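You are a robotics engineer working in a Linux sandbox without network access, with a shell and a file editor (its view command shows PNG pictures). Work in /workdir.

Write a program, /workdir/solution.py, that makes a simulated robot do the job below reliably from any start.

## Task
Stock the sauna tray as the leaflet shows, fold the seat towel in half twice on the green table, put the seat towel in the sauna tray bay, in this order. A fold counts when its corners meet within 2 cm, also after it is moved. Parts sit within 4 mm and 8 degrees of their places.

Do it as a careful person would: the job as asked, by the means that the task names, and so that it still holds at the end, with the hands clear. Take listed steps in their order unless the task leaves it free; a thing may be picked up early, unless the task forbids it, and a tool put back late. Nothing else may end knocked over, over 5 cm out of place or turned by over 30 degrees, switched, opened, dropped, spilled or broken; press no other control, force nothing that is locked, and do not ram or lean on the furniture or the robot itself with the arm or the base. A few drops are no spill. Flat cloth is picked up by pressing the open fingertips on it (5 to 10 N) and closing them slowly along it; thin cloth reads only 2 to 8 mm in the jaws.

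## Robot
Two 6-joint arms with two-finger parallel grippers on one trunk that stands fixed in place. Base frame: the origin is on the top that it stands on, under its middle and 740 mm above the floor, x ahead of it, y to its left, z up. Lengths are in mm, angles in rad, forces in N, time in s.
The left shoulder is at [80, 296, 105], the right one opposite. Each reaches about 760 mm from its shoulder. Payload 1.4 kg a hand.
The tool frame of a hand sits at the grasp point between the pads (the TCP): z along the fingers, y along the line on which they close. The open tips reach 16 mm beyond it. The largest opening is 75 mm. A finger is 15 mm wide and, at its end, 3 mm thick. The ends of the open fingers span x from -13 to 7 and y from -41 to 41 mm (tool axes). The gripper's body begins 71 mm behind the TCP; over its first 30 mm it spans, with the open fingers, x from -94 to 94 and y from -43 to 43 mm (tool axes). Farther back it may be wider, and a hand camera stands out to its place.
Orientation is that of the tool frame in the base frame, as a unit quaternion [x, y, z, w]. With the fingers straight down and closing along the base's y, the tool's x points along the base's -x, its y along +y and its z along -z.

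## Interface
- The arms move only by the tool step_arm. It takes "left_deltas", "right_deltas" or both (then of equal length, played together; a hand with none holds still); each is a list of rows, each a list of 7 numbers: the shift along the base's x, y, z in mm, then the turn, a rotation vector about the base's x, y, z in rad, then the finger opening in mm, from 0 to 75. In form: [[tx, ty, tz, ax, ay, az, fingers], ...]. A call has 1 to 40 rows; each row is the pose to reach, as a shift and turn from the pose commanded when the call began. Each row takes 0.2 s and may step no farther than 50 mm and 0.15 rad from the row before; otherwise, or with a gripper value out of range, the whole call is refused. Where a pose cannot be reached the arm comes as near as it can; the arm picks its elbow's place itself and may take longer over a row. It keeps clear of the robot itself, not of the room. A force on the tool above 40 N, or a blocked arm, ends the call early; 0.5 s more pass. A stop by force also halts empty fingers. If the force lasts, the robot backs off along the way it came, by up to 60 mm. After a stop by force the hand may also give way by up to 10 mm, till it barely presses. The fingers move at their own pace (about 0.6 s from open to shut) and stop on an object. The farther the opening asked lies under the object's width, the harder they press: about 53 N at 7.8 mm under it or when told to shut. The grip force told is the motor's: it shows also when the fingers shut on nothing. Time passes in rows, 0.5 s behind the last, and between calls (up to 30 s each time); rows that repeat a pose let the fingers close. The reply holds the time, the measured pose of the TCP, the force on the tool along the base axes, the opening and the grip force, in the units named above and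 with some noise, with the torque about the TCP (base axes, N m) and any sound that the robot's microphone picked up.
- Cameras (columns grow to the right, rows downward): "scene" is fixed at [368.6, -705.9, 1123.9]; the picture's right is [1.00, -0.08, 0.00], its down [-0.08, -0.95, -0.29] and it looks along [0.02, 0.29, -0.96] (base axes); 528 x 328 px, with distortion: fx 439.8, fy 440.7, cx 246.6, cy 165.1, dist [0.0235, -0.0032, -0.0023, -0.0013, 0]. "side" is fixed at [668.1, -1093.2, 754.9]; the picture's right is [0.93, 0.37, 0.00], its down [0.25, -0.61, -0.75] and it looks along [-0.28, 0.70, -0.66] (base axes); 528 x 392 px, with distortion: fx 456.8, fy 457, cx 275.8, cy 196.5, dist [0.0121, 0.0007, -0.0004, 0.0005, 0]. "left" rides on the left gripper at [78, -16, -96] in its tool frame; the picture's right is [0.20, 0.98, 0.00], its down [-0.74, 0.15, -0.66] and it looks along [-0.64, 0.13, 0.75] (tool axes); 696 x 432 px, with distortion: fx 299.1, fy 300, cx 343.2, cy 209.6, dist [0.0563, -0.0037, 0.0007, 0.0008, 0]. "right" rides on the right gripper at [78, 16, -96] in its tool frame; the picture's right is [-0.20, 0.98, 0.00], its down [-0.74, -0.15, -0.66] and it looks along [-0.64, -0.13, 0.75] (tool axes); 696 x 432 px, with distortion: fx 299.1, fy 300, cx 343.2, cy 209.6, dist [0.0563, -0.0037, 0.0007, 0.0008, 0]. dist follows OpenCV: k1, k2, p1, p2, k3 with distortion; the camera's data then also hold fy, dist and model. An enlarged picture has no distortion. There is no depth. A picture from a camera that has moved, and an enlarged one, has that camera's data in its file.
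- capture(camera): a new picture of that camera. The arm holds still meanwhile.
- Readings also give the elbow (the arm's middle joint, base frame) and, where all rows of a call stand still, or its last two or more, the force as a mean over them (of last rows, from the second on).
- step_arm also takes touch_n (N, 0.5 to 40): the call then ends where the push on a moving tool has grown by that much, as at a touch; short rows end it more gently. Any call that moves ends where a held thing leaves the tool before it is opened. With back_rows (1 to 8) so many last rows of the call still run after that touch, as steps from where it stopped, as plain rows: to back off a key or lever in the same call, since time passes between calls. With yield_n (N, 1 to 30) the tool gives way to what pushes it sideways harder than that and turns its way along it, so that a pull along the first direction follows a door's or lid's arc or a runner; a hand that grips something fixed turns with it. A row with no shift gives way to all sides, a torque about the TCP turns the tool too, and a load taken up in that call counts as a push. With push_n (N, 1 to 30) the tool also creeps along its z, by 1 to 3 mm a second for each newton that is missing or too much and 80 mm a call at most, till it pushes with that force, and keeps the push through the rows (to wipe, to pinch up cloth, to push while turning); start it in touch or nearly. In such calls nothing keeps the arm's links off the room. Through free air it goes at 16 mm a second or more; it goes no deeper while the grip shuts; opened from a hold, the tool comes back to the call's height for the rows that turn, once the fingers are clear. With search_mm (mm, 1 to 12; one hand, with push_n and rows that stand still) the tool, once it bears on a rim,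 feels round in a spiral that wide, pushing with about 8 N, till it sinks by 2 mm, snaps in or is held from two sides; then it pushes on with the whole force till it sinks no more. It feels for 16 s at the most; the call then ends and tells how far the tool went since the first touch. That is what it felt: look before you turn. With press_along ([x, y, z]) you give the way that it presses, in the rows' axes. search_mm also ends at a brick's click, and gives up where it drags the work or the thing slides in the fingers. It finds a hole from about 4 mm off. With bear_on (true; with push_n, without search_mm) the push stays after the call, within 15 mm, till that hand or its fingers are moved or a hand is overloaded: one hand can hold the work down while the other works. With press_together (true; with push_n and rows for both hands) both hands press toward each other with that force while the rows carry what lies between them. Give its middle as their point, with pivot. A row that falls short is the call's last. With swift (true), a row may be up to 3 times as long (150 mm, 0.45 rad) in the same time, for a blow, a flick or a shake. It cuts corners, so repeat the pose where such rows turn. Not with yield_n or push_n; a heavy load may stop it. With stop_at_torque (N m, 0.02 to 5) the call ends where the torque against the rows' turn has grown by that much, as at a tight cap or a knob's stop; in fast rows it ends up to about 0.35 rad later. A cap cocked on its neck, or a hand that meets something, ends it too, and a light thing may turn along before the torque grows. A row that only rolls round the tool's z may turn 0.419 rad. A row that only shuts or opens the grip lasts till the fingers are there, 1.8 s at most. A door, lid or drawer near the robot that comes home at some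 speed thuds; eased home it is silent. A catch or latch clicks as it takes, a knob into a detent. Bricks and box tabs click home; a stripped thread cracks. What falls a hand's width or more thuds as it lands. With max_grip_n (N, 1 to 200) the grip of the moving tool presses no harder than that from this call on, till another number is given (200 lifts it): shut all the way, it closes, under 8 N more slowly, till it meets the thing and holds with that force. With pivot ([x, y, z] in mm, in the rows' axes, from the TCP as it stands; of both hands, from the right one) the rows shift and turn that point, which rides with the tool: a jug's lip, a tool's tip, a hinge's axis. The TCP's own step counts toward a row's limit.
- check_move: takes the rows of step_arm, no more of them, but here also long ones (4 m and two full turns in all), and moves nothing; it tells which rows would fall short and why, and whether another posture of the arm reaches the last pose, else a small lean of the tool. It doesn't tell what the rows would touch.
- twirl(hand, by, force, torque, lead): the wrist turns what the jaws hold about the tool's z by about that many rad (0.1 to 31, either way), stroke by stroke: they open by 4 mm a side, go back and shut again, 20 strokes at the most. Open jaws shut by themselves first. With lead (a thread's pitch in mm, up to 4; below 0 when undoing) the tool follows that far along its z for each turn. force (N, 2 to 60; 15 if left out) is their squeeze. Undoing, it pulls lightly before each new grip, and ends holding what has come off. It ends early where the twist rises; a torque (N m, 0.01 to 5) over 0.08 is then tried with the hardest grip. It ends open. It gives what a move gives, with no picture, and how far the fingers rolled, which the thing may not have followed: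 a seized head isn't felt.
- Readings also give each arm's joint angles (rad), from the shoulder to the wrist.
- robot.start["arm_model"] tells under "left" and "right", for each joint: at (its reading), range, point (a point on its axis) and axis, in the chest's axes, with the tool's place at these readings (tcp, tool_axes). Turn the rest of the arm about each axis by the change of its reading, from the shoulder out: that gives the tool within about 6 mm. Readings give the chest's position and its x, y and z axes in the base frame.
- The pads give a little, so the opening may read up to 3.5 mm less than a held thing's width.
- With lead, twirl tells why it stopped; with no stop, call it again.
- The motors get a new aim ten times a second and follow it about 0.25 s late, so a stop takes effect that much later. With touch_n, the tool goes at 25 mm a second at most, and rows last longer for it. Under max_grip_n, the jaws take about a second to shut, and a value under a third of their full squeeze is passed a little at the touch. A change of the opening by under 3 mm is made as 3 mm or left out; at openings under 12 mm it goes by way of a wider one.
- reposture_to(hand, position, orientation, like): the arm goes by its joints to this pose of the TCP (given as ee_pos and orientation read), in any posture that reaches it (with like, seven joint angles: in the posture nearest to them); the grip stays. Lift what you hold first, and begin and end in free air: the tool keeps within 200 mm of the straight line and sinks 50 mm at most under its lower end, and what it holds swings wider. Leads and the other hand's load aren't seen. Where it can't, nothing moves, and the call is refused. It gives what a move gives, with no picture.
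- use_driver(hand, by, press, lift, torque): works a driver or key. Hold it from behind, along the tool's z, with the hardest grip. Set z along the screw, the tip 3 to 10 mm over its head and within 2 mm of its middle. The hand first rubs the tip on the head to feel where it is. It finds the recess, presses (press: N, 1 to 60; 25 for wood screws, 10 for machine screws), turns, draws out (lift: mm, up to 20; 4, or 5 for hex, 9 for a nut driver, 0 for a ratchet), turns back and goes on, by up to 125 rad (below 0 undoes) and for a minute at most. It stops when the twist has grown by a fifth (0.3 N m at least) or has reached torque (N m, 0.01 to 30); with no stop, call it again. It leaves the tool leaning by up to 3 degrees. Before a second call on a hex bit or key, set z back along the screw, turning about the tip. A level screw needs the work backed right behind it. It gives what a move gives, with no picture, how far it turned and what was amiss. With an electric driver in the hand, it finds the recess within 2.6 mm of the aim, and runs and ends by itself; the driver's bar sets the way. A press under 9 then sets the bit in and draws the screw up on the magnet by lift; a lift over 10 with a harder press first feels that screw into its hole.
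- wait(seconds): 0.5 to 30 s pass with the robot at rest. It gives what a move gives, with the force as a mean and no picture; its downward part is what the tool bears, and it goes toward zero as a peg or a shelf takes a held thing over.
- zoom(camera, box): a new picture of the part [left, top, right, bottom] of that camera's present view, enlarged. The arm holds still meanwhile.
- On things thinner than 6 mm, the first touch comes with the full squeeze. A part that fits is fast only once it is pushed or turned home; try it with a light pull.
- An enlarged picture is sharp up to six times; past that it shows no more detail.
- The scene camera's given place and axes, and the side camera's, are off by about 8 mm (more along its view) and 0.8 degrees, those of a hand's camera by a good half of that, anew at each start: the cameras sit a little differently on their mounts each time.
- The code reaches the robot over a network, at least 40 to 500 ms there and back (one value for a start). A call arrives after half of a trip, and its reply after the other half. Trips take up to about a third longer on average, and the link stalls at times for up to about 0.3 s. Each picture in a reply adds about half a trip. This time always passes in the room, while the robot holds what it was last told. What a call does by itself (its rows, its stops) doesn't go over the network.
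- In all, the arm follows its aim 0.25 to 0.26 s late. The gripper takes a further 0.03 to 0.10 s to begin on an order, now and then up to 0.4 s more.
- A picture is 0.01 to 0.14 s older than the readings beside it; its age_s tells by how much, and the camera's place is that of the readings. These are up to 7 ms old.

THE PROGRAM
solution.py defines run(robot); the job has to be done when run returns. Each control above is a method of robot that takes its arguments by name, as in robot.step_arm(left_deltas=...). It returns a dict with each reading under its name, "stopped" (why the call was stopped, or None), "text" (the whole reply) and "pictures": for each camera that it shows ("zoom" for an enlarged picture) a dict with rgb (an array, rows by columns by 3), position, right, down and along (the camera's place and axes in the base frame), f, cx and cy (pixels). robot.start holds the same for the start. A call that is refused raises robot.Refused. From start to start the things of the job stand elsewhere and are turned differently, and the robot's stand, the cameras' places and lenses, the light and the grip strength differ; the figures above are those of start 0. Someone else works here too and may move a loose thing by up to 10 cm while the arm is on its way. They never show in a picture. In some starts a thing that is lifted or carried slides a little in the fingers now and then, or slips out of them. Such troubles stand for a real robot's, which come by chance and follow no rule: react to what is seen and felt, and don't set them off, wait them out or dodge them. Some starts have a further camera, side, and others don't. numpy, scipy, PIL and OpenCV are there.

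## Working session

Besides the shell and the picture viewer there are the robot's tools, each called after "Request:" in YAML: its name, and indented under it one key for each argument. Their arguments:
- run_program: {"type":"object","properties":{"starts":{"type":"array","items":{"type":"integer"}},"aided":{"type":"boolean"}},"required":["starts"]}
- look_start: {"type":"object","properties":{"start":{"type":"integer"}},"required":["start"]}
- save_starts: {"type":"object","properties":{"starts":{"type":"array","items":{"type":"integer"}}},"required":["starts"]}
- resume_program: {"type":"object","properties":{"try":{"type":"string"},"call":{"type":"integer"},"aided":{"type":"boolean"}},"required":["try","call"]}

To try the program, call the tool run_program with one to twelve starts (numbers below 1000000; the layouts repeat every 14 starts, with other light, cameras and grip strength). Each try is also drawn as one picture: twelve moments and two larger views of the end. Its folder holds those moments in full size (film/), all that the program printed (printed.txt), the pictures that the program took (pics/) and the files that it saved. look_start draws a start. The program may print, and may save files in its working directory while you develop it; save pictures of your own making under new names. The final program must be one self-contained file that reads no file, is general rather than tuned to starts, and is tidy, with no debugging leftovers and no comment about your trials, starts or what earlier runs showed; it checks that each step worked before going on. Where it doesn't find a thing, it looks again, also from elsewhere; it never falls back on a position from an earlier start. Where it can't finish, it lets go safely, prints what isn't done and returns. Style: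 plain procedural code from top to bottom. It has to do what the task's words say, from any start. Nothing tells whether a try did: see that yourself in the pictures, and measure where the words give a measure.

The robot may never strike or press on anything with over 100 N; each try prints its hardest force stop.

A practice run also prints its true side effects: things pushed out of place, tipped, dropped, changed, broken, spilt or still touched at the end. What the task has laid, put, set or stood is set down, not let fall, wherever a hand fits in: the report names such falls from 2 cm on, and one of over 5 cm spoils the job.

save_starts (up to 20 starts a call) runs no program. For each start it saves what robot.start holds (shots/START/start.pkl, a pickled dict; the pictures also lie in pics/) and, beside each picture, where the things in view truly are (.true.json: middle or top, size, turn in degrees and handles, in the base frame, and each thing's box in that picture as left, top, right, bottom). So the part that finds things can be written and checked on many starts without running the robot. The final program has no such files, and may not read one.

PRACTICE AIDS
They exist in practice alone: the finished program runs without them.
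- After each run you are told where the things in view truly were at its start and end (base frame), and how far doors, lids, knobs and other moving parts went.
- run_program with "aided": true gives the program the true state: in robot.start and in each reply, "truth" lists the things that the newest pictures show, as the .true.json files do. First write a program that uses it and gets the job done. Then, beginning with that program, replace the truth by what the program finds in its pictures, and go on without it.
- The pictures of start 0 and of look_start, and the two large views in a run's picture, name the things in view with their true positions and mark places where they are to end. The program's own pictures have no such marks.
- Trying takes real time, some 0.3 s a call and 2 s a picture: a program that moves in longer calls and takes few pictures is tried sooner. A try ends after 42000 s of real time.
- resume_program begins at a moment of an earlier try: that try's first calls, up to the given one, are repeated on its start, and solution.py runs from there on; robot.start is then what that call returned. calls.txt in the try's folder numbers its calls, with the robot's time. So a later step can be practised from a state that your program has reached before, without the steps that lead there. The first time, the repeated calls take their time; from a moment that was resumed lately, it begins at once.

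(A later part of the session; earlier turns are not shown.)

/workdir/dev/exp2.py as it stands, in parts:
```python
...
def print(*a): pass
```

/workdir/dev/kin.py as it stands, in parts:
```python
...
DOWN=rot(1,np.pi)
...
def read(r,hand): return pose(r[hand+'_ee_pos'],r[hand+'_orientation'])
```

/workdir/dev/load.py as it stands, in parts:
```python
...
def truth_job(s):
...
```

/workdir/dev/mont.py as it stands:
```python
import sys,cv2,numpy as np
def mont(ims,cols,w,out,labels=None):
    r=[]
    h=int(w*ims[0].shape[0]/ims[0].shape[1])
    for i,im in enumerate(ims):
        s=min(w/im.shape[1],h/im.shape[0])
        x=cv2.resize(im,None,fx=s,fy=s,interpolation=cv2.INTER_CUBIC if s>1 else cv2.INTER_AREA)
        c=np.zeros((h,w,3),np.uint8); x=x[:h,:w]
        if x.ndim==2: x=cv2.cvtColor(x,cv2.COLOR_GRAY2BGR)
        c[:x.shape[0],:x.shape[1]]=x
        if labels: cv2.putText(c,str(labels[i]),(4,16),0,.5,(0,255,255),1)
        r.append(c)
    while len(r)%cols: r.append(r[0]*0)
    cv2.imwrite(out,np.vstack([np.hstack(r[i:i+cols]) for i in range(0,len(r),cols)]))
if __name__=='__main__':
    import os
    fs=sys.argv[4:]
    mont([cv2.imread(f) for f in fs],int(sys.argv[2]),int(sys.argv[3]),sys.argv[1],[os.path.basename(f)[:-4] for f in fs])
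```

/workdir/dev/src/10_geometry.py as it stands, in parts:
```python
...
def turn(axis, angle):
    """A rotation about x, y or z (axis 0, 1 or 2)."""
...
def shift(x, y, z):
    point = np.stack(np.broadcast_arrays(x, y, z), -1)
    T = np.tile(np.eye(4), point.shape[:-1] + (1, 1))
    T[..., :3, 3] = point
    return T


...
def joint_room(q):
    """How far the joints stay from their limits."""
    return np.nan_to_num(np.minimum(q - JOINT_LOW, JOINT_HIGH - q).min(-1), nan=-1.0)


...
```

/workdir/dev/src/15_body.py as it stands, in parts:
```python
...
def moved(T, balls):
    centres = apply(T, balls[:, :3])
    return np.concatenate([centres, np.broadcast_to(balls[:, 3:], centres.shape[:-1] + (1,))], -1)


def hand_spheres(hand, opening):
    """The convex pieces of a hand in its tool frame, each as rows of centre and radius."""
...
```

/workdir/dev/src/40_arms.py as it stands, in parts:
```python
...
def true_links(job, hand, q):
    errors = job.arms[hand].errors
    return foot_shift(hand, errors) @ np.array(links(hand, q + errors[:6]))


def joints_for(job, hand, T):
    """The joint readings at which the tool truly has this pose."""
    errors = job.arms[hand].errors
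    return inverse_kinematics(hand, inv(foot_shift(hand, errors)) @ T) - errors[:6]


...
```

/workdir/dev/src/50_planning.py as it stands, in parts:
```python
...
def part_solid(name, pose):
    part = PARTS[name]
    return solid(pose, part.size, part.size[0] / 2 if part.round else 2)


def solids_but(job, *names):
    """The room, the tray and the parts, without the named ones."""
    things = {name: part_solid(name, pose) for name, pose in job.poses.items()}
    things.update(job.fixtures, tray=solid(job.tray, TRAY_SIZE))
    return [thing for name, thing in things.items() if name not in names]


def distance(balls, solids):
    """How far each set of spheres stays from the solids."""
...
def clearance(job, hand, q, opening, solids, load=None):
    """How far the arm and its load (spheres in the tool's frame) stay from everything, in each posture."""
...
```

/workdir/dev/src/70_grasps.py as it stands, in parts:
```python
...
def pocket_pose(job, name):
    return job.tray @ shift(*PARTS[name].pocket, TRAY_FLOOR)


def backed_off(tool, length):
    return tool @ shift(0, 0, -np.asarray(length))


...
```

```bash
cd /workdir && cat dev/src/50_planning.py dev/src/60_survey.py
```

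```text
# ---------------------------------------------------------------- keeping clear

def solid(pose, size, radius=0.0):
    """A box with rounded upright edges that stands on the pose."""
    return SimpleNamespace(inverse=inv(pose @ shift(0, 0, size[2] / 2)).astype(np.float32),
                           half=np.float32(size) / 2, radius=np.float32(radius))


def part_solid(name, pose):
    part = PARTS[name]
    return solid(pose, part.size, part.size[0] / 2 if part.round else 2)


def solids_but(job, *names):
    """The room, the tray and the parts, without the named ones."""
    things = {name: part_solid(name, pose) for name, pose in job.poses.items()}
    things.update(job.fixtures, tray=solid(job.tray, TRAY_SIZE))
    return [thing for name, thing in things.items() if name not in names]


def distance(balls, solids):
    """How far each set of spheres stays from the solids."""
    centres = balls[..., :3].reshape(-1, 3).astype(np.float32)
    nearest = np.full(len(centres), 200, np.float32)
    for thing in solids:
        x, y, z = abs(thing.inverse[:3, :3] @ centres.T + thing.inverse[:3, 3:]) - thing.half[:, None]
        x, y = x + thing.radius, y + thing.radius
        flat = np.sqrt(np.maximum(x, 0) ** 2 + np.maximum(y, 0) ** 2) + np.minimum(np.maximum(x, y), 0) - thing.radius
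        outside = np.sqrt(np.maximum(flat, 0) ** 2 + np.maximum(z, 0) ** 2)
        nearest = np.minimum(nearest, outside + np.minimum(np.maximum(flat, z), 0))
    return (nearest.reshape(balls.shape[:-1]) - balls[..., 3]).min(-1)


def apart(balls, others):
    """How far each set of spheres stays from another."""
    a, b = balls[..., :3], others[..., :3]
    squares = (a ** 2).sum(-1)[..., None] + (b ** 2).sum(-1)[..., None, :] - 2 * a @ np.swapaxes(b, -1, -2)
    return (np.sqrt(np.maximum(squares, 0)) - balls[..., 3:] - others[..., None, :, 3]).min((-1, -2))


def clearance(job, hand, q, opening, solids, load=None):
    """How far the arm and its load (spheres in the tool's frame) stay from everything, in each posture."""
    upper, fore, wrist, tool = true_links(job, hand, np.nan_to_num(q))
    fingers = moved(tool, np.vstack(hand_spheres(hand, opening) + ([] if load is None else [load])))
    arm = np.concatenate([moved(fore, LINK_SPHERES[1]), moved(wrist, LINK_SPHERES[2])], -2)
    base = moved(upper, LINK_SPHERES[0])
    whole = np.concatenate([fingers, arm, base], -2)
    other = np.vstack(body_now(job, "left" if hand == "right" else "right")[4:])[::2]
    return np.min([distance(whole, solids), (whole[..., 2] - whole[..., 3]).min(-1) + 6,
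                   apart(fingers, base[..., :5, :]), apart(fingers, moved(shift(*arm_foot(hand)), FOOT_SPHERES)),
                   apart(whole[..., ::3, :], other) - 15, 400 * joint_room(q)], 0)


def route(job, hand, start, goal, opening, solids, load=None):
    """A joint path that bends round whatever stands between two postures."""
    share = np.linspace(0, 1, 25)
    eased = (1 - np.cos(np.pi * share)) / 2
    line = start + eased[:, None] * (goal - start)
    bends = np.stack([np.sin(np.pi * share), np.sin(2 * np.pi * share), np.sin(3 * np.pi * share)], 1)
    ends = clearance(job, hand, line[[0, -1]], opening, solids, load)
    wanted = np.minimum(np.minimum(ends[0] + 120 * share, ends[1] + 120 * (1 - share)), 28)
    rng, best = np.random.default_rng(0), np.zeros((3, 6))
    for attempt, spread in enumerate([0, 0.1, 0.25, 0.15, 0.08, 0.04] + [0.4, 0.2, 0.1, 0.05] * 5):
        weights = best + spread * rng.normal(size=(50 if spread else 1, 3, 6)) * [[1], [0.5], [0.3]]
        weights[0] = best
        paths = line + bends @ weights
        room = clearance(job, hand, paths, opening, solids, load)
        lack = np.maximum(wanted - room, 0)
        i = ((lack ** 2).sum(1) + 150 * (weights ** 2).sum((1, 2))).argmin()
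        best = weights[i]
        if lack[i].max() < 3 or (attempt % 4 == 1 and attempt > 1 and (room[i] > np.minimum(wanted - 4, 14)).all()):
            return paths[i]
    if (room[i] > np.minimum(ends.min() - 2, 6)).all():
        return paths[i]
    raise Trouble(f"no free way for the {hand} arm")


def travel(job, hand, goal, opening=None, load=None):
    """Take the arm to a posture; an opening is made on the way."""
    wide = max(gap(job, hand), opening or 0)
    path = route(job, hand, joints_now(job, hand), goal, wide, solids_but(job), load)
    follow(job, {hand: path}, 33, None if opening is None else {hand: opening})


def viewpoints(job, hand, point, near, far):
    """Postures, in no order, in which the hand is well clear and its camera sees a point past the fingers."""
    yaw, tilt, roll, reach = np.random.default_rng(1).uniform([-0.7, 0.1, -1.1, near], [0.7, 1.2, 1.1, far], (1500, 4)).T
    tools = tool_at(np.zeros((len(yaw), 3)), heading(point - arm_foot(hand)) + yaw, tilt, roll)
    cameras = tools @ mount(job, hand)
    tools[:, :3, 3] = point - cameras[:, :3, 3] - reach[:, None] * (cameras[:, :3, :3] @ unit(np.array([0, -0.33, 1])))
    q = joints_for(job, hand, tools)
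    q = q[(joint_room(q) > 0.1) & (q[:, 1] > -0.6) & (tools[:, 2, 3] > 170)]
    q = q[clearance(job, hand, q, 75, solids_but(job)) > 35]
    if not len(q):
        raise Trouble(f"the {hand} camera can't get a view")
    return q


def nearest(postures, q):
    return postures[abs(postures - q).max(1).argmin()]


# ---------------------------------------------------------------- finding things

PARKED = {"right": np.array([-2.3, -0.2, 1.4, 1.0, 1.57, 0.0])}
HEADINGS = np.arange(24) * np.pi / 12


def level(pose):
    """The pose set upright on the table."""
    return shift(pose[0, 3], pose[1, 3], 0) @ turn(2, heading(pose[:3, 0]))


def middle_of(thing, pose):
    return apply(pose, np.array([[0, 0, thing.size[2] / 2]]))[..., 0, :]


def around(thing, pose, margin):
    """The corners of a box that encloses the thing with a margin."""
    return apply(pose, grid([-1, 1], [-1, 1], [-1, 1]) * (thing.size / 2 + margin) + [0, 0, thing.size[2] / 2])


def resting_doubt(thing, pose, sideways, yaw):
    return doubt_about(pose, shift(*middle_of(thing, pose)), (sideways, sideways, 0.8), (0.006, 0.006, yaw))


def distinct(thing, poses, scores, spacing, count):
    """The best few of the poses that differ from one another by the spacing or more."""
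    poses, chosen = poses[np.argsort(-scores)], []
    while len(poses) and len(chosen) < count:
        chosen.append(poses[0])
        poses = poses[norm(around(thing, poses, 0) - around(thing, poses[0], 0), axis=2).max(1) > spacing]
    return chosen


def merit(found):
    return found.colour + found.share


def hide_parts(job, view, behind=None):
    """Mask the known parts, or only those that stand nearer to the camera than the named one."""
    reach = {name: norm(middle_of(PARTS[name], pose) - view.pose[:3, 3]) for name, pose in job.poses.items()}
    covered = SimpleNamespace(**vars(view))
    covered.hidden = view.hidden.copy()
    for name, pose in job.poses.items():
        if reach[name] < reach.get(behind, np.inf):
            for piece in PARTS[name].pieces:
                hide(covered, apply(pose, piece))
    return covered


def find_tray(job):
    """The tray's pose as the scene camera sees it."""
    view = look(job, "scene")
    centre = unproject(view, cv2.minMaxLoc(cv2.GaussianBlur(likeness(view, "tray"), (0, 0), 20))[3], 0)
    x, y, yaw = grid(np.arange(-75, 76, 15), np.arange(-75, 76, 15), HEADINGS).T
    poses = shift(centre[0] + x, centre[1] + y, 0) @ turn(2, yaw)
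    pose = poses[colour_scores(view, TRAY, poses, 3).argmax()]
    view = hide_parts(job, look(job, "scene", around(TRAY, pose, 40)))
    found = locate(view, TRAY, pose, doubt_about(pose, view.pose, 6, 0.012) + resting_doubt(TRAY, pose, 12, 0.08))
    if found.share < 0.55:
        raise Trouble("the tray is not to be seen")
    return found.pose


def note_room(job, view):
    """Add what the view shows of the table's top and of the wall at its edge."""
    green = cv2.morphologyEx(np.uint8((likeness(view, "table") > 0.6) & (view.hidden == 0)), cv2.MORPH_OPEN, np.ones((7, 7)))
    wall = cv2.morphologyEx(np.uint8(likeness(view, "wall") > 0.7) & np.uint8(view.colour[..., 0] > 0.68), cv2.MORPH_OPEN, np.ones((3, 3)))
    pixels = np.argwhere(green - cv2.erode(green, None))[:, ::-1]
    points = unproject(view, pixels, 0)[:, :2]
    close = (norm(points, axis=1) < 1300) & (norm(points - view.pose[:2, 3], axis=1) < 2.5 * view.pose[2, 3])
    walled = cv2.dilate(wall, np.ones((15, 15)))[pixels[:, 1], pixels[:, 0]] > 0
    job.table = cv2.convexHull(np.vstack([job.table, points[close]]).astype(np.float32))[:, 0]
    job.wall_foot = np.vstack([job.wall_foot, points[close & walled & (norm(points, axis=1) < 850)]])
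    if len(job.wall_foot) > 30:
        foot = np.unique(np.round(job.wall_foot / 5), axis=0) * 5
        a, b = foot[np.random.default_rng(0).integers(len(foot), size=(2, 200))]
        across = unit(b - a + 0.1)[:, ::-1] * [1, -1]
        near = abs(foot @ across.T - (a * across).sum(1)) < 10
        dx, dy, x, y = cv2.fitLine(np.float32(foot[near[:, near.sum(0).argmax()]]), cv2.DIST_L2, 0, 0.01, 0.01)[:, 0]
        along = np.array([dx, dy]) * np.sign(dx * y - dy * x)
        job.fixtures["wall"] = solid(shift(x, y, -100) @ turn(2, heading(along)) @ shift(0, 200, 0), (4000, 400, 2000))


def on_table(job, points):
    """How far inside the table's known top the points lie."""
    outward = unit(np.roll(job.table, -1, 0) - job.table)[:, ::-1] * [1, -1]
    return ((job.table * outward).sum(1) - points[..., :2] @ outward.T).min(-1)


def find_leaflet(job, view):
    x, y, yaw = grid(np.arange(-200, 1100, 30), np.arange(-900, 900, 30), HEADINGS).T
    poses = shift(x, y, 0) @ turn(2, yaw) @ turn(0, LEAFLET_LEAN)
    white = sample(cv2.blur(likeness(view, "paper"), (25, 25)), project(view, middle_of(LEAFLET, poses))[:, None])[:, 0]
    facing = (unit(poses[:, :2, 3] - job.tray[:2, 3]) * unit(poses[:, :2, 1])).sum(1)
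    poses = poses[(white > 0.3) & (on_table(job, poses[:, :2, 3]) > 0) & (facing > 0.3)]
    found = max((locate(view, LEAFLET, pose, resting_doubt(LEAFLET, pose, 15, 0.1))
                 for pose in distinct(LEAFLET, poses, colour_scores(view, LEAFLET, poses, 2), 60, 4)), key=merit, default=None)
    if not found or found.colour < 0.3:
        raise Trouble("the leaflet is not to be seen")
    job.leaflet = found.pose
    job.fixtures["leaflet"] = solid(found.pose @ shift(0, 40, -30), LEAFLET.size + [0, 80, 30])


def stances(part):
    """The ways in which a part can stand or lie with its middle over the origin."""
    lying = [turn(0, np.pi / 2) @ turn(2, k * np.pi / 2) for k in range(1 if part.round else 4 // len(part.turns))]
    poses = [turn(2, HEADINGS[:24 // len(part.turns)])]
    for T in lying:
        poses.append(shift(0, 0, abs(T[2, :3]) @ part.size / 2) @ turn(2, HEADINGS) @ T @ shift(0, 0, -part.size[2] / 2))
    return np.vstack(poses)


def candidates(job, view, name, places):
    """Likely poses of a part at some of these places, and their scores."""
    part = PARTS[name]
    in_tray = apply(inv(job.tray), places)
    inside = (abs(in_tray[:, :2]) < np.array(TRAY_SIZE[:2]) / 2).all(1)
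    in_bay = (abs(in_tray[:, :2] - BAY_MIDDLE) < np.array(BAY_SIZE) / 2).all(1)
    places = np.c_[places[:, :2], np.where(in_bay, TRAY_FLOOR, inside * TRAY_SIZE[2])]
    others = [part_solid(other, pose) for other, pose in job.poses.items() if other != name] + list(job.fixtures.values())
    places = places[distance(np.c_[places + [0, 0, 9], np.zeros(len(places))][:, None], others) > 8]
    alike = np.max([likeness(view, list(COLOURS)[int(i)]) for i in set(part.skin[:, 7])], 0) * (1 - view.hidden)
    poses = (shift(*places.T)[:, None] @ stances(part)).reshape(-1, 4, 4)
    poses = poses[sample(cv2.blur(alike, (3, 3)), project(view, middle_of(part, poses))[:, None])[:, 0] > 0.4]
    poses = poses[np.argsort(-colour_scores(view, part, poses, 8))[:1200]]
    return poses, colour_scores(view, part, poses) + 0.05 * (poses[:, 2, 2] > 0.5)


def places_round(point, reach, step):
    offsets = np.arange(-reach, reach + 1, step)
    return grid(point[0] + offsets, point[1] + offsets, [0])


def find_near(job, view, name, point, reach):
    """The best sighting of a part within reach of a point, or None."""
    part = PARTS[name]
    poses, scores = candidates(job, view, name, places_round(point, reach, 4 if reach < 30 else 8))
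    sightings = [locate(view, part, pose, resting_doubt(part, pose, 3, 0.12)) for pose in distinct(part, poses, scores, 12, 4)]
    return max(sightings, key=merit, default=None)


def find_parts(job, names):
    """Look for the parts all over the table with the scene camera, each likely place enlarged."""
    places = places_round((400, -200), 650, 8)
    places = places[(on_table(job, places) > 0) & (norm(places - arm_foot("right"), axis=1) < 720)]
    for name in names:
        job.poses.pop(name, None)
    whole = look(job, "scene")
    pixels = project(whole, places + [0, 0, 20])
    busy = sample(likeness(whole, "table") + whole.hidden, pixels[:, None], 1)[:, 0] < 0.3
    busy &= distance(np.c_[places + [0, 0, 20], np.zeros(len(places))][:, None], list(job.fixtures.values())) > 0
    tiles = np.floor(pixels / (whole.size / 4.5))
    views = []
    for tile in np.unique(tiles[busy], axis=0):
        if (tiles[busy] == tile).all(1).sum() > 3:
            view = look(job, "scene", unproject(whole, (tile + grid([-0.3, 1.3], [-0.3, 1.3])) * whole.size / 4.5, 20))
            hide(view, around(LEAFLET, job.leaflet, 5))
            views.append((view, places[(tiles == tile).all(1)]))
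    for name in sorted(names, key=lambda name: not PARTS[name].round):
        part, best = PARTS[name], None
        poses, scores = map(np.concatenate, zip(*[candidates(job, view, name, spots) for view, spots in views]))
        for pose in distinct(part, poses, scores, 1.2 * part.size[2], 4):
            close = hide_parts(job, look(job, "scene", around(part, pose, 30)), name)
            found = find_near(job, close, name, middle_of(part, pose), 16)
            if found and (best is None or merit(found) > merit(best)):
                best = found
            if best and merit(best) > 1.25:
                break
        if best and merit(best) > 0.8:
            job.poses[name] = best.pose


def fit_arm(job, hand, sightings, tray_spread):
    """Fit the arm's errors, and the tray's place within its spread, to the hand camera's sightings of the tray."""
    q, seen, weights = (np.array(column) for column in zip(*sightings))
    arm, spread = job.arms[hand], np.r_[ERROR_SPREAD, tray_spread]

    def misfit(x):
        arm.errors, (dx, dy, yaw) = np.split(x * spread, [15])
        tray = job.tray @ shift(dx, dy, 0) @ turn(2, yaw)
        off = (weights @ to_vector(inv(tray) @ true_links(job, hand, q)[3] @ mount(job, hand) @ seen)[..., None])[..., 0]
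        return np.r_[(off / (1 + (off ** 2).sum(1, keepdims=True) / 20) ** 0.25).ravel(), x]

    result = least_squares(misfit, np.zeros(18))
    good = norm(misfit(result.x)[:-18].reshape(-1, 6), axis=1) < 4.5
    dx, dy, yaw = result.x[15:] * tray_spread
    return job.tray @ shift(dx, dy, 0) @ turn(2, yaw), good.sum()


def calibrate(job, hand, near, far, tray_spread):
    """Learn where the hand truly is by looking at the tray from many sides."""
    postures = viewpoints(job, hand, apply(job.tray, np.array([[0, -50, 30]]))[0], near, far)
    chosen = [nearest(postures, joints_now(job, hand))]
    while len(chosen) < 9:
        chosen.append(postures[norm(postures[:, None] - chosen, axis=2).min(1).argmax()])
    sightings, tray, good = [], job.tray, 0
    while chosen:
        travel(job, hand, chosen.pop(norm(chosen - joints_now(job, hand), axis=1).argmin()), 75)
        view = hide_parts(job, look(job, hand, around(TRAY, tray, 60)))
        found = locate(view, TRAY, tray, doubt_about(tray, view.pose, *((12, 0.055) if good < 4 else (6, 0.015))))
        if found.share > 0.55:
            doubt = 4 * inv(found.information + 1e-6 * np.eye(6)) + doubt_about(tray, view.pose, 0.7, 0.002)
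            sightings.append((joints_now(job, hand), inv(view.pose) @ found.pose, inv(np.linalg.cholesky(doubt))))
            tray, good = fit_arm(job, hand, sightings, np.array(tray_spread))
    if good < 6:
        raise Trouble(f"the {hand} camera's views of the tray do not agree")
    job.tray = tray


def survey(job, calibrated):
    """Find tray, room and parts with the scene camera; the tray then serves to correct that camera's pose."""
    seen = find_tray(job)
    job.tray = job.tray if calibrated else level(seen)
    job.scene_pose = job.tray @ inv(seen) @ job.scene_pose
    job.table, job.wall_foot = np.zeros((0, 2)), np.zeros((0, 2))
    view = look(job, "scene")
    note_room(job, view)
    find_leaflet(job, view)
    find_parts(job, PARTS)


def begin(robot):
    job = SimpleNamespace(robot=robot, reading=robot.start, arms={}, cameras={}, poses={}, fixtures={})
    for camera in ("scene", *SIDE):
        job.cameras[camera] = make_view(robot.capture(camera=camera)["pictures"][camera])
    job.scene_pose = job.cameras["scene"].pose
    for hand in SIDE:
        given = inv(links(hand, joints_now(job, hand))[3]) @ job.cameras[hand].pose
        job.arms[hand] = SimpleNamespace(errors=np.zeros(15), mount=given, opening=75.0)
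    job.fixtures["trunk"] = solid(np.eye(4), (110, 110, 2000), 55)
    return job


def rise(job, hand):
    """Lift the hand straight out of the things on the table, tipping it forward to reach that high."""
    tool = tool_now(job, hand)
    outward = turn(2, heading(tool[:3, 3] - arm_foot(hand)))
    lifted = outward @ turn(1, -0.9) @ inv(outward) @ tool
    lifted[:3, 3] = tool[:3, 3] + [0, 0, 150]
    follow(job, {hand: straight(job, hand, lifted)})
```

```bash
cd /workdir && cat dev/src/70_grasps.py dev/load.py dev/t12.py
```

```text
# ---------------------------------------------------------------- choosing grasps

def grasps_of(name):
    """The ways to take a part: tool poses in its frame, the widths between the pads, and how much each is worth."""
    part = PARTS[name]
    top = part.size[2] - (32 if part.round else 8)
    sides = np.arange(1 if part.round else 4 // len(part.turns)) * np.pi / 2
    side, tilt, height, offset = grid(sides, np.radians(np.arange(-180, 180, 7.5)), np.arange(top, 10, -8), [-1, 0, 1]).T
    across = abs(np.sin(side)) > 0.5
    width, face = np.where(across, *part.size[:2]), np.where(across, *part.size[1::-1])
    wide = (face > 38) & (not part.round)
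    tools = turn(2, side) @ shift(offset * np.where(wide, face / 2 - 11, 20.5 - face / 2), 0, height) @ turn(1, -tilt) @ DOWN
    body = moved(tools, np.vstack(hand_spheres("right", 0)[4:]))
    fits = (distance(body, [part_solid(name, np.eye(4))]) > 10) & ((offset == 0) | wide | (offset * np.sin(tilt) < -0.6))
    worth = -2.0 * across - 1.5 * abs(offset) - 0.02 * abs(height - 0.7 * part.size[2])
    return SimpleNamespace(tool=tools[fits], width=width[fits], worth=worth[fits])


def some(grasps, chosen):
    return SimpleNamespace(**{key: values[chosen] for key, values in vars(grasps).items()})


def pocket_pose(job, name):
    return job.tray @ shift(*PARTS[name].pocket, TRAY_FLOOR)


def backed_off(tool, length):
    return tool @ shift(0, 0, -np.asarray(length))


def rate_grasps(job, name, grasps, poses, play_room, solids):
    """For each pose of the part and each grasp, the best tool pose and a score for the room that it has.

    The hand has to come along its fingers, open by play_room, and rise or sink with the part.
    """
    tools = poses[:, None, None] @ turn(2, PARTS[name].turns)[:, None] @ grasps.tool
    q = joints_for(job, "right", tools)
    scores = np.full(tools.shape[:3], -np.inf)
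    at = np.nonzero((joint_room(q) > 0.06) & (q[..., 1] > -0.8) & (abs(q[..., 4] - np.pi / 2) < 1.25) & (tools[..., 2, 2] < 0.15))
    room = np.full(len(at[0]), 16.0)
    for back, up in ((0, 0), (0, 38), (55, 0), (28, 0), (0, 19)):
        for width in set(grasps.width):
            i = np.nonzero((room > 0) & (grasps.width[at[2]] == width))[0]
            if len(i):
                way = joints_for(job, "right", shift(0, 0, up) @ backed_off(tools[at][i], back))
                room[i] = np.minimum(room[i], clearance(job, "right", way, min(width + play_room * (up == 0), 75), solids))
    scores[at] = np.where(room > 3, room - 3 * abs(q[at][:, 4] - np.pi / 2) - 0.7 * abs(q[at][:, 5]), -np.inf)
    best = scores.argmax(1)[:, None]
    return np.take_along_axis(tools, best[..., None, None], 1)[:, 0], np.take_along_axis(scores, best, 1)[:, 0]


def rate_picks(job, name, grasps, *ignored):
    tools, scores = rate_grasps(job, name, grasps, job.poses[name][None], 20, solids_but(job, name, *ignored))
    lever = norm((tools[0, :, :3, 3] - middle_of(PARTS[name], job.poses[name]))[:, :2], axis=1)
    return tools[0], scores[0] - 0.05 * lever


def rate_insertions(job, name, grasps):
    """Like rate_grasps, for the pocket; the hand camera has to see the part's foot."""
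    tools, scores = rate_grasps(job, name, grasps, pocket_pose(job, name)[None], 12, solids_but(job, name))
    foot = inv(grasps.tool @ mount(job, "right"))[:, :3, 3]
    slope = foot[:, 1] / np.maximum(foot[:, 2], 1)
    tilt = np.arccos(np.clip(-grasps.tool[:, 2, 2], -1, 1))
    return tools[0], np.where((slope > -0.55) & (slope < -0.1), scores[0] - 2 * tilt, -np.inf)


def both(a, b):
    """The score of two things that both have to go well."""
    return 0.8 * np.minimum(a, b) + 0.2 * np.maximum(a, b)


def best_few(scores, count):
    return np.argsort(-scores)[:min(count, np.isfinite(scores).sum())]


def free_spots(job, name, stance, shunned):
    """Some poses on the open table, well away from the shunned solids, where the part can be set down."""
    part = PARTS[name]
    places = places_round(arm_foot("right"), 520, 15)
    places = places[(on_table(job, places) > 50) & (abs(norm(places[:, :2] - arm_foot("right")[:2], axis=1) - 330) < 190)]
    stance = shift(*middle_of(part, stance) * [-1, -1, 0]) @ stance
    poses = shift(*job.rng.choice(places, 2500).T) @ turn(2, job.rng.uniform(0, 2 * np.pi, 2500)) @ stance
    skin = moved(poses, np.c_[part.skin[::9, :3], np.zeros(len(part.skin[::9]))])
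    return poses[(distance(skin, solids_but(job, name)) > 25) & (distance(skin, shunned) > 110)][:400]


def rate_relays(job, name, grasps, takers, onward, spots):
    """For each of the takers, where best to set the part down for a grasp that has a good onward score."""
    tools, scores = np.zeros_like(grasps.tool), np.full(len(onward), -np.inf)
    seconds, solids = best_few(onward, 12), solids_but(job, name)
    if len(seconds) and len(takers) and len(spots):
        again = both(rate_grasps(job, name, some(grasps, seconds), spots, 20, solids)[1], onward[seconds]).max(1)
        kept = np.argsort(-again)[:6000 // len(takers)]
        sets, set_scores = rate_grasps(job, name, some(grasps, takers), spots[kept], 20, solids)
        total = both(set_scores, again[kept, None]) + grasps.worth[takers] - 2.5
        tools[takers], scores[takers] = sets[total.argmax(0), np.arange(len(takers))], total.max(0)
    return tools, scores


def plan_move(job, name, shunned=()):
    """The grasp and tool poses that take a part to its pocket, or else to a spot where it can be taken better.

    With solids to shun, the part is only to be moved out of their way.
    """
    grasps, pose = grasps_of(name), job.poses[name]
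    picks, pick_scores = rate_picks(job, name, grasps)
    places, direct = rate_insertions(job, name, grasps)
    direct, takers = direct + grasps.worth, best_few(pick_scores + grasps.worth, 40)
    options = [] if shunned else [(places, direct, True)]
    for stage in range(4):
        if options and max(both(pick_scores, scores).max() for _, scores, _ in options) > 7 - 2 * stage:
            break
        upright = free_spots(job, name, np.eye(4), shunned)
        if stage % 2 == 0 or pose[2, 2] > 0.9:
            options.append((*rate_relays(job, name, grasps, takers, direct, upright), False))
        else:
            tools = pose @ grasps.tool
            from_above = np.nonzero((tools[:, 2, 2] < -0.6) & (tools[:, 2, 3] > 19) & (grasps.tool[:, 2, 2] < 0.1))[0]
            standing = rate_relays(job, name, grasps, job.rng.permutation(from_above)[:80], direct, upright)[1]
            options.append((*rate_relays(job, name, grasps, takers, standing, free_spots(job, name, pose, shunned)), False))
    places, scores, pocket = max(options, key=lambda option: both(pick_scores, option[1]).max())
    i = both(pick_scores, scores).argmax()
    return SimpleNamespace(name=name, score=both(pick_scores, scores)[i], grasp=grasps.tool[i], width=grasps.width[i],
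                           pick=picks[i], place=places[i], pocket=pocket)


def plan_step(job, name):
    """The next move towards stocking a part: its own, or that of a neighbour that leaves the hand no room."""
    plan = plan_move(job, name)
    grasps = grasps_of(name)
    if rate_picks(job, name, grasps)[1].max() < 3:
        loose = [other for other in job.poses if other != name and other not in job.stocked]
        freed = np.array([rate_picks(job, name, grasps, other)[1].max() for other in loose])
        for i in best_few(freed, 3):
            aside = plan_move(job, loose[i], [part_solid(name, job.poses[name])])
            if min(freed[i], aside.score + 4) > plan.score + 4:
                return aside
    if not np.isfinite(plan.score):
        raise Trouble(f"the hand has no way to take the {name}")
    return plan
import glob,pickle,sys,json,time
sys.path.insert(0,'/workdir/dev')
for _f in sorted(glob.glob('/workdir/dev/src/*.py')): exec(compile(open(_f).read(),_f,'exec'))
from mont import mont
np.set_printoptions(precision=2,suppress=True,linewidth=170)
NAMES={'pumice stone':'pumice stone','nail brush':'nail brush','soap':'tar soap bar','sand timer':'sauna sand timer','tar bottle':'tar shampoo bottle','birch bottle':'birch scent bottle','honey bottle':'sauna honey bottle','lotion bottle':'lotion bottle'}
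TRUE_TRAY=shift(502,-502,0)@turn(2,-np.pi/4)
def true_pose(t):
    return shift(*t['centre'])@turn(2,np.radians(t['yaw']))@turn(0,-np.radians(t['tilt']))@shift(0,0,-t['size'][2]/2)
def bgr(v): return np.clip(v.rgb[:,:,::-1],0,255).astype(np.uint8).copy()
def dots(im,u,c=(0,0,255),r=1):
    for p in np.reshape(u,(-1,2)):
        if abs(p).max()<5000: cv2.circle(im,(int(p[0]*16),int(p[1]*16)),r*12,c,-1,cv2.LINE_AA,4)
def pic(r): return list(r['pictures'].values())[0]
DATA=sorted(glob.glob('/workdir/runs/009_*/log.pkl'))
def truth_job(s):
    S=pickle.load(open(f'/workdir/shots/{s}/start.pkl','rb'));tr={}
    for f in glob.glob(f'/workdir/shots/{s}/**/*.true.json',recursive=True):
        d=json.load(open(f));tr.update({t['name']:t for t in (d if isinstance(d,list) else d['things'])})
    job=SimpleNamespace(reading=S,arms={},poses={},fixtures={},tray=TRUE_TRAY,rng=np.random.default_rng(0),truth=tr)
    for h in SIDE: job.arms[h]=SimpleNamespace(errors=np.zeros(15),mount=inv(links(h,joints_now(job,h))[3])@make_view(S['pictures'][h]).pose,opening=75.)
    job.fixtures['trunk']=solid(np.eye(4),(110,110,2000),55)
    job.fixtures['wall']=solid(shift(332,332,-100)@turn(2,-np.pi/4)@shift(0,200,0),(4000,400,2000))
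    lf=tr.get('leaflet',{'centre':[730,-250],'yaw':-45});job.leaflet=shift(*lf['centre'][:2],0)@turn(2,np.radians(lf['yaw']))@shift(0,-96.5,0)@turn(0,LEAFLET_LEAN)
    job.fixtures['leaflet']=solid(job.leaflet@shift(0,40,-30),LEAFLET.size+[0,80,30])
    job.fixtures['towel']=solid(shift(*tr['seat towel']['centre'][:2],0),(190,190,55),95)
    job.table=apply(shift(375,-191,0)@turn(2,-np.pi/4),np.array([[-640,-340,0],[640,-340,0],[640,340,0],[-640,340,0.]]))[:,:2]
    for n in PARTS:
        if NAMES[n] in tr: job.poses[n]=true_pose(tr[NAMES[n]])
    return job
exec(open('dev/load.py').read())
for s in map(int,sys.argv[1:]):
    job=truth_job(s);out=[];job.stocked=[]
    for name in PARTS:
        for k in range(5):
            t0=time.time()
            try: p=plan_step(job,name)
            except Trouble: out.append(name[:4]+' NONE');break
            G=p.grasp
            if name in list(PARTS)[:4] or p.score<5 or not p.pocket: out.append('%s%s %.0f t%d h%d w%d%s'%(p.name[:4],'' if p.pocket else '*',p.score,np.degrees(np.arctan2(G[2,0]*-1,-G[2,2])),G[2,3],p.width,' %.0fs'%(time.time()-t0) if time.time()-t0>2 else ''))
            job.poses[p.name]=p.place@inv(G)
            if p.pocket: break
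        job.poses[name]=pocket_pose(job,name);job.stocked.append(name)
    print(s,' | '.join(out),flush=True)
```

View /workdir/start0/pics/000_scene.png

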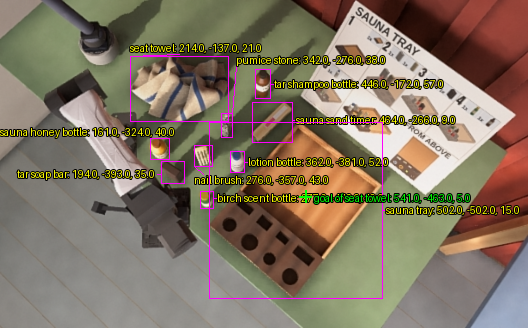

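```bash
cd /workdir && cat dev/explib.py && cat dev/t13.py dev/t14.py && cat dev/mont.py && ls runs/009_start0 runs/009_start0/pics | head -80
```

```text
import pickle,time,cv2
CMD={};CAMS={}
def project(c,X):
    P=(np.asarray(X,float)-c['position'])@np.array([c['right'],c['down'],c['along']]).T
    return P[...,:2]/P[...,2:]*[c['f'],c.get('fy',c['f'])]+[c['cx'],c['cy']]
def path(hand,T,vp=35,line=False,n=2):
    q0,q1=ik(hand,CMD[hand]),ik(hand,T)
    assert margin(q1)>0,(hand,q1)
    C=CMD[hand]
    while True:
        s=np.linspace(0,1,n+1)[:,None]
        if line:
            P=np.tile(np.eye(4),(n+1,1,1)); P[:,:3,3]=C[:3,3]+s*(T-C)[:3,3]
            P[:,:3,:3]=Rot.from_rotvec(s*Rot.from_matrix(T[:3,:3]@C[:3,:3].T).as_rotvec()).as_matrix()@C[:3,:3]
        else: P=fk(hand,q0+s*(q1-q0))
        dp=np.linalg.norm(np.diff(P[:,:3,3],axis=0),axis=1).max()
        da=Rot.from_matrix(P[1:,:3,:3]@P[:-1,:3,:3].transpose(0,2,1)).magnitude().max()
        if dp<vp and da<.12: return P[1:]
        n+=1
GRIP={'left':75,'right':75}
def go(robot,goals,grip=None,vp=35,line=False,n=2,**kw):
    n=max(len(path(h,T,vp,line,n)) for h,T in goals.items())
    Ps={h:path(h,T,vp*1.2,line,n) for h,T in goals.items()}
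    g0=dict(GRIP)
    for k in range(0,n,40):
        a={}
        for h in goals:
            C=CMD[h]; g1=g0[h] if grip is None else grip
            a[h+'_deltas']=[list(p[:3,3]-C[:3,3])+list(Rot.from_matrix(p[:3,:3]@C[:3,:3].T).as_rotvec())+[g0[h]+(g1-g0[h])*(k+i+1)/n] for i,p in enumerate(Ps[h][k:k+40])]
        t=time.time()
        r=robot.step_arm(**a,**kw)
        for h in goals:
            CMD[h]=Ps[h][k:k+40][-1]; GRIP[h]=a[h+'_deltas'][-1][6]
            print(h,'rows',n,'wall %.1f'%(time.time()-t),r['t'],r['stopped'],r[h+'_ee_pos'],'err',(read(r,h)-CMD[h])[:3,3].round(1),r[h+'_force'],r[h+'_finger_gap'],r[h+'_grasp_force'])
            if r['stopped'] or 'push_n' in kw: CMD[h]=read(r,h)
        if r['stopped']: break
    return r
def zoom_at(robot,cam,X,times):
    if cam not in CAMS: CAMS[cam]=robot.capture(camera=cam)['pictures'][cam]
    c=CAMS[cam]; u=project(c,X); h,w=c['rgb'].shape[:2]
    a=np.array([w,h])/times/2; u=np.clip(u,a,[w,h]-a)
    return robot.zoom(camera=cam,box=[float(v) for v in (*(u-a),*(u+a))])
def truth(r): return {t['name']:t for t in r['truth']}
def begin(robot):
    for h in SIDE: CMD[h]=read(robot.start,h); GRIP[h]=75 if robot.start[h+'_finger_gap']>70 else 0
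def show(robot,cams=('scene',),at=(300,-40,0),times=1.5):
    for cam in cams: t=truth(zoom_at(robot,cam,at,times)).get('seat towel')
    if t: print('   TOWEL',np.array(t['own_corners']).astype(int).tolist(),t['lies_open'],t['top_z'])
    return t and np.array(t['own_corners'])
def aim(hand,p,roll=0,tilts=np.arange(0,1.6,.05),m=.1):
    yaw=np.arctan2(p[1]+300*SIDE[hand],p[0]-60)
    for t in tilts:
        T=tool(p,yaw,t,roll)
        if margin(ik(hand,T))>m: return T
    raise ValueError((hand,p))
def pinch(robot,h,T,gap=50,z=32):
    T=T.copy(); T[2,3]=90
    go(robot,{h:T},grip=gap)
    T[2,3]=z; go(robot,{h:T.copy()},line=True)
    go(robot,{h:CMD[h]},n=4,push_n=7)
    robot.capture(camera=h)
    go(robot,{h:CMD[h]},grip=0,n=8,push_n=7)
    robot.capture(camera=h)
exec(open('dev/load.py').read())
def show(g,s,n=2):
    return ' '.join('[%.1f t%d h%d w%d]'%(s[i],np.degrees(np.arctan2(-g.tool[i][2,0],-g.tool[i][2,2])),g.tool[i][2,3],g.width[i]) for i in np.argsort(-s)[:n] if np.isfinite(s[i]))+' n%d'%np.isfinite(s).sum()
for s,name in ((2,'soap'),(5,'sand timer'),(2,'sand timer'),(6,'pumice stone')):
    job=truth_job(s)
    for n in list(PARTS)[:list(PARTS).index(name)]: job.poses[n]=pocket_pose(job,n)
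    g=grasps_of(name);print(s,name,job.truth[NAMES[name]]['centre'],job.truth[NAMES[name]]['yaw'],job.truth.get('leaflet',{}).get('centre'),show(g,rate_picks(job,name,g)[1]))
    base=np.isfinite(rate_picks(job,name,g)[1]).sum()
    for o in [*job.poses,*job.fixtures,'tray']:
        sc=rate_picks(job,name,g,o)[1]
        if np.isfinite(sc).sum()>base: print('   without',o,job.poses[o][:2,3] if o in job.poses else '',show(g,sc))
    print('   without all',show(g,rate_picks(job,name,g,*job.poses,'towel','tray')[1]))
exec(open('dev/load.py').read())
for s in (2,3):
  job=truth_job(s)
  print(job.arms['right'].mount[:3,3])
  for name in PARTS:
    if name in('soap','honey bottle'):
        g=grasps_of(name);t,sc=rate_grasps(job,name,g,pocket_pose(job,name)[None],12,solids_but(job,name));sc=sc[0]
        foot=inv(g.tool@mount(job,'right'))[:,:3,3];sl=foot[:,1]/foot[:,2]
        for i in np.argsort(-sc)[:9 if s==2 else 0]:
            if np.isfinite(sc[i]): print(name,'%.1f t%d h%d w%d slope %.2f'%(sc[i],np.degrees(np.arctan2(-g.tool[i][2,0],-g.tool[i][2,2])),g.tool[i][2,3],g.width[i],sl[i]),g.tool[i][:2,3],joints_for(job,'right',t[0,i]))
    job.poses[name]=pocket_pose(job,name)
import sys,cv2,numpy as np
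def mont(ims,cols,w,out,labels=None):
    r=[]
    h=int(w*ims[0].shape[0]/ims[0].shape[1])
    for i,im in enumerate(ims):
        s=min(w/im.shape[1],h/im.shape[0])
        x=cv2.resize(im,None,fx=s,fy=s,interpolation=cv2.INTER_CUBIC if s>1 else cv2.INTER_AREA)
        c=np.zeros((h,w,3),np.uint8); x=x[:h,:w]
        if x.ndim==2: x=cv2.cvtColor(x,cv2.COLOR_GRAY2BGR)
        c[:x.shape[0],:x.shape[1]]=x
        if labels: cv2.putText(c,str(labels[i]),(4,16),0,.5,(0,255,255),1)
        r.append(c)
    while len(r)%cols: r.append(r[0]*0)
    cv2.imwrite(out,np.vstack([np.hstack(r[i:i+cols]) for i in range(0,len(r),cols)]))
if __name__=='__main__':
    import os
    fs=sys.argv[4:]
    mont([cv2.imread(f) for f in fs],int(sys.argv[2]),int(sys.argv[3]),sys.argv[1],[os.path.basename(f)[:-4] for f in fs])
runs/009_start0:
calls.txt
film
film.png
log.pkl
pics
printed.txt
solution.py

runs/009_start0/pics:
000_left.json
000_left.png
000_right.json
000_right.png
000_scene.json
000_scene.png
000_side.json
000_side.png
004_scene.json
004_scene.png
005_zoom.json
005_zoom.png
006_zoom.json
006_zoom.png
007_zoom.json
007_zoom.png
008_zoom.json
008_zoom.png
009_zoom.json
009_zoom.png
010_zoom.json
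010_zoom.png
011_zoom.json
011_zoom.png
012_zoom.json
012_zoom.png
013_zoom.json
013_zoom.png
014_zoom.json
014_zoom.png
015_zoom.json
015_zoom.png
016_zoom.json
016_zoom.png
017_zoom.json
017_zoom.png
018_zoom.json
018_zoom.png
019_zoom.json
019_zoom.png
024_right.json
024_right.png
028_right.json
028_right.png
031_right.json
031_right.png
035_right.json
035_right.png
039_right.json
039_right.png
043_right.json
043_right.png
046_right.json
046_right.png
050_right.json
050_right.png
053_right.json
053_right.png
057_right.json
057_right.png
060_right.json
060_right.png
064_right.json
064_right.png
071_left.json
071_left.png
072_zoom.json
072_zoom.png
075_left.json
075_left.png
```

```bash
cd /workdir && cat > dev/t15.py <<'EOF'
exec(open('dev/load.py').read())
for s in (2,3):
  job=truth_job(s)
  for name in list(PARTS)[:2]: job.poses[name]=pocket_pose(job,name)
  P=pocket_pose(job,'soap')
  print(s,'soap' in job.poses, list(job.poses), job.leaflet[:3,3])
  for off in (-14,0,14):
    row=[]
    for t in range(15,45,3):
        tool=P@shift(off,0,62)@turn(1,-np.radians(t))@DOWN
        q=joints_for(job,'right',np.array([tool,shift(0,0,38)@tool,backed_off(tool,55)]))
        row.append('%d:%.2f/%.0f'%(t,joint_room(q).min(),clearance(job,'right',q,36,solids_but(job,'soap')).min()))
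    print(off,' '.join(row))
EOF
python dev/t15.py
```

```text
2 True ['pumice stone', 'nail brush', 'soap', 'sand timer', 'tar bottle', 'birch bottle', 'honey bottle', 'lotion bottle'] [ 661.76 -318.24    0.  ]
-14 15:-1.00/-400 18:-1.00/-400 21:-1.00/-400 24:-1.00/-400 27:0.09/-5 30:0.31/-0 33:0.46/3 36:0.59/-2 39:0.70/-7 42:0.80/-8
0 15:-1.00/-400 18:-1.00/-400 21:-1.00/-400 24:-1.00/-400 27:-1.00/-400 30:0.10/-5 33:0.31/-1 36:0.46/-4 39:0.59/-10 42:0.70/-15
14 15:-1.00/-400 18:-1.00/-400 21:-1.00/-400 24:-1.00/-400 27:-1.00/-400 30:-1.00/-400 33:0.10/-5 36:0.32/-4 39:0.47/-10 42:0.60/-15
3 True ['pumice stone', 'nail brush', 'soap', 'sand timer', 'tar bottle', 'birch bottle', 'honey bottle', 'lotion bottle'] [ 661.76 -318.24    0.  ]
-14 15:-1.00/-400 18:-1.00/-400 21:-1.00/-400 24:-1.00/-400 27:0.09/14 30:0.31/10 33:0.46/4 36:0.59/-2 39:0.70/-7 42:0.80/-8
0 15:-1.00/-400 18:-1.00/-400 21:-1.00/-400 24:-1.00/-400 27:-1.00/-400 30:0.10/10 33:0.31/3 36:0.46/-4 39:0.59/-10 42:0.70/-15
14 15:-1.00/-400 18:-1.00/-400 21:-1.00/-400 24:-1.00/-400 27:-1.00/-400 30:-1.00/-400 33:0.10/3 36:0.32/-4 39:0.47/-10 42:0.60/-15
```

```bash
cd /workdir && cat > dev/t15.py <<'EOF'
exec(open('dev/load.py').read())
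for s in range(14):
  job=truth_job(s)
  for name in list(PARTS)[:2]: job.poses[name]=pocket_pose(job,name)
  P=pocket_pose(job,'soap')
  tool=P@shift(-14,0,62)@turn(1,-np.radians(29))@DOWN
  q=joints_for(job,'right',tool)
  L=true_links(job,'right',q)
  out=[]
  for n in job.poses:
    if n=='soap': continue
    sol=[part_solid(n,job.poses[n])]
    d=[float(distance(moved(T,b),sol)) for T,b in zip(L,LINK_SPHERES+[np.vstack(hand_spheres('right',36))])]
    if min(d)<35: out.append((n,job.poses[n][:2,3].round(),np.round(d)))
  print(s,out)
print(q,[T[:3,3] for T in L])
EOF
python dev/t15.py
```

```text
0 [('pumice stone', array([ 373., -496.]), array([152., 155., 160.,  29.])), ('nail brush', array([ 418., -541.]), array([152., 155., 134.,  12.])), ('honey bottle', array([ 161., -324.]), array([ 20., 155., 160., 162.]))]
1 [('pumice stone', array([ 373., -496.]), array([152., 155., 160.,  29.])), ('nail brush', array([ 418., -541.]), array([152., 155., 134.,  12.])), ('honey bottle', array([ 140., -359.]), array([ 14., 155., 160., 162.]))]
2 [('pumice stone', array([ 373., -496.]), array([152., 155., 160.,  29.])), ('nail brush', array([ 418., -541.]), array([152., 155., 134.,  12.])), ('lotion bottle', array([ 154., -330.]), array([ -0., 155., 160., 162.]))]
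3 [('pumice stone', array([ 373., -496.]), array([152., 155., 160.,  29.])), ('nail brush', array([ 418., -541.]), array([152., 155., 134.,  12.])), ('honey bottle', array([ 158., -332.]), array([ 18., 155., 160., 162.]))]
4 [('pumice stone', array([ 373., -496.]), array([152., 155., 160.,  29.])), ('nail brush', array([ 418., -541.]), array([152., 155., 134.,  12.]))]
5 [('pumice stone', array([ 373., -496.]), array([152., 155., 160.,  29.])), ('nail brush', array([ 418., -541.]), array([152., 155., 134.,  12.]))]
6 [('pumice stone', array([ 373., -496.]), array([152., 155., 160.,  29.])), ('nail brush', array([ 418., -541.]), array([152., 155., 134.,  12.]))]
7 [('pumice stone', array([ 373., -496.]), array([152., 155., 160.,  29.])), ('nail brush', array([ 418., -541.]), array([152., 155., 134.,  12.])), ('honey bottle', array([ 148., -348.]), array([ 15., 155., 160., 162.]))]
8 [('pumice stone', array([ 373., -496.]), array([152., 155., 160.,  29.])), ('nail brush', array([ 418., -541.]), array([152., 155., 134.,  12.]))]
9 [('pumice stone', array([ 373., -496.]), array([152., 155., 160.,  29.])), ('nail brush', array([ 418., -541.]), array([152., 155., 134.,  12.]))]
10 [('pumice stone', array([ 373., -496.]), array([152., 155., 160.,  29.])), ('nail brush', array([ 418., -541.]), array([152., 155., 134.,  12.]))]
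11 [('pumice stone', array([ 373., -496.]), array([152., 155., 160.,  29.])), ('nail brush', array([ 418., -541.]), array([152., 155., 134.,  12.])), ('honey bottle', array([ 175., -342.]), array([ 29., 155., 160., 162.]))]
12 [('pumice stone', array([ 373., -496.]), array([152., 155., 160.,  29.])), ('nail brush', array([ 418., -541.]), array([152., 155., 134.,  12.])), ('honey bottle', array([ 157., -282.]), array([ 22., 155., 160., 162.]))]
13 [('pumice stone', array([ 373., -496.]), array([152., 155., 160.,  29.])), ('nail brush', array([ 418., -541.]), array([152., 155., 134.,  12.]))]
[-0.62  0.81  0.96  0.88  1.65  0.15] [array([  76.29, -311.6 ,  105.  ]), array([ 231.86, -422.36,  287.28]), array([ 437.14, -568.5 ,  298.71]), array([ 495.85, -618.88,   67.  ])]
```

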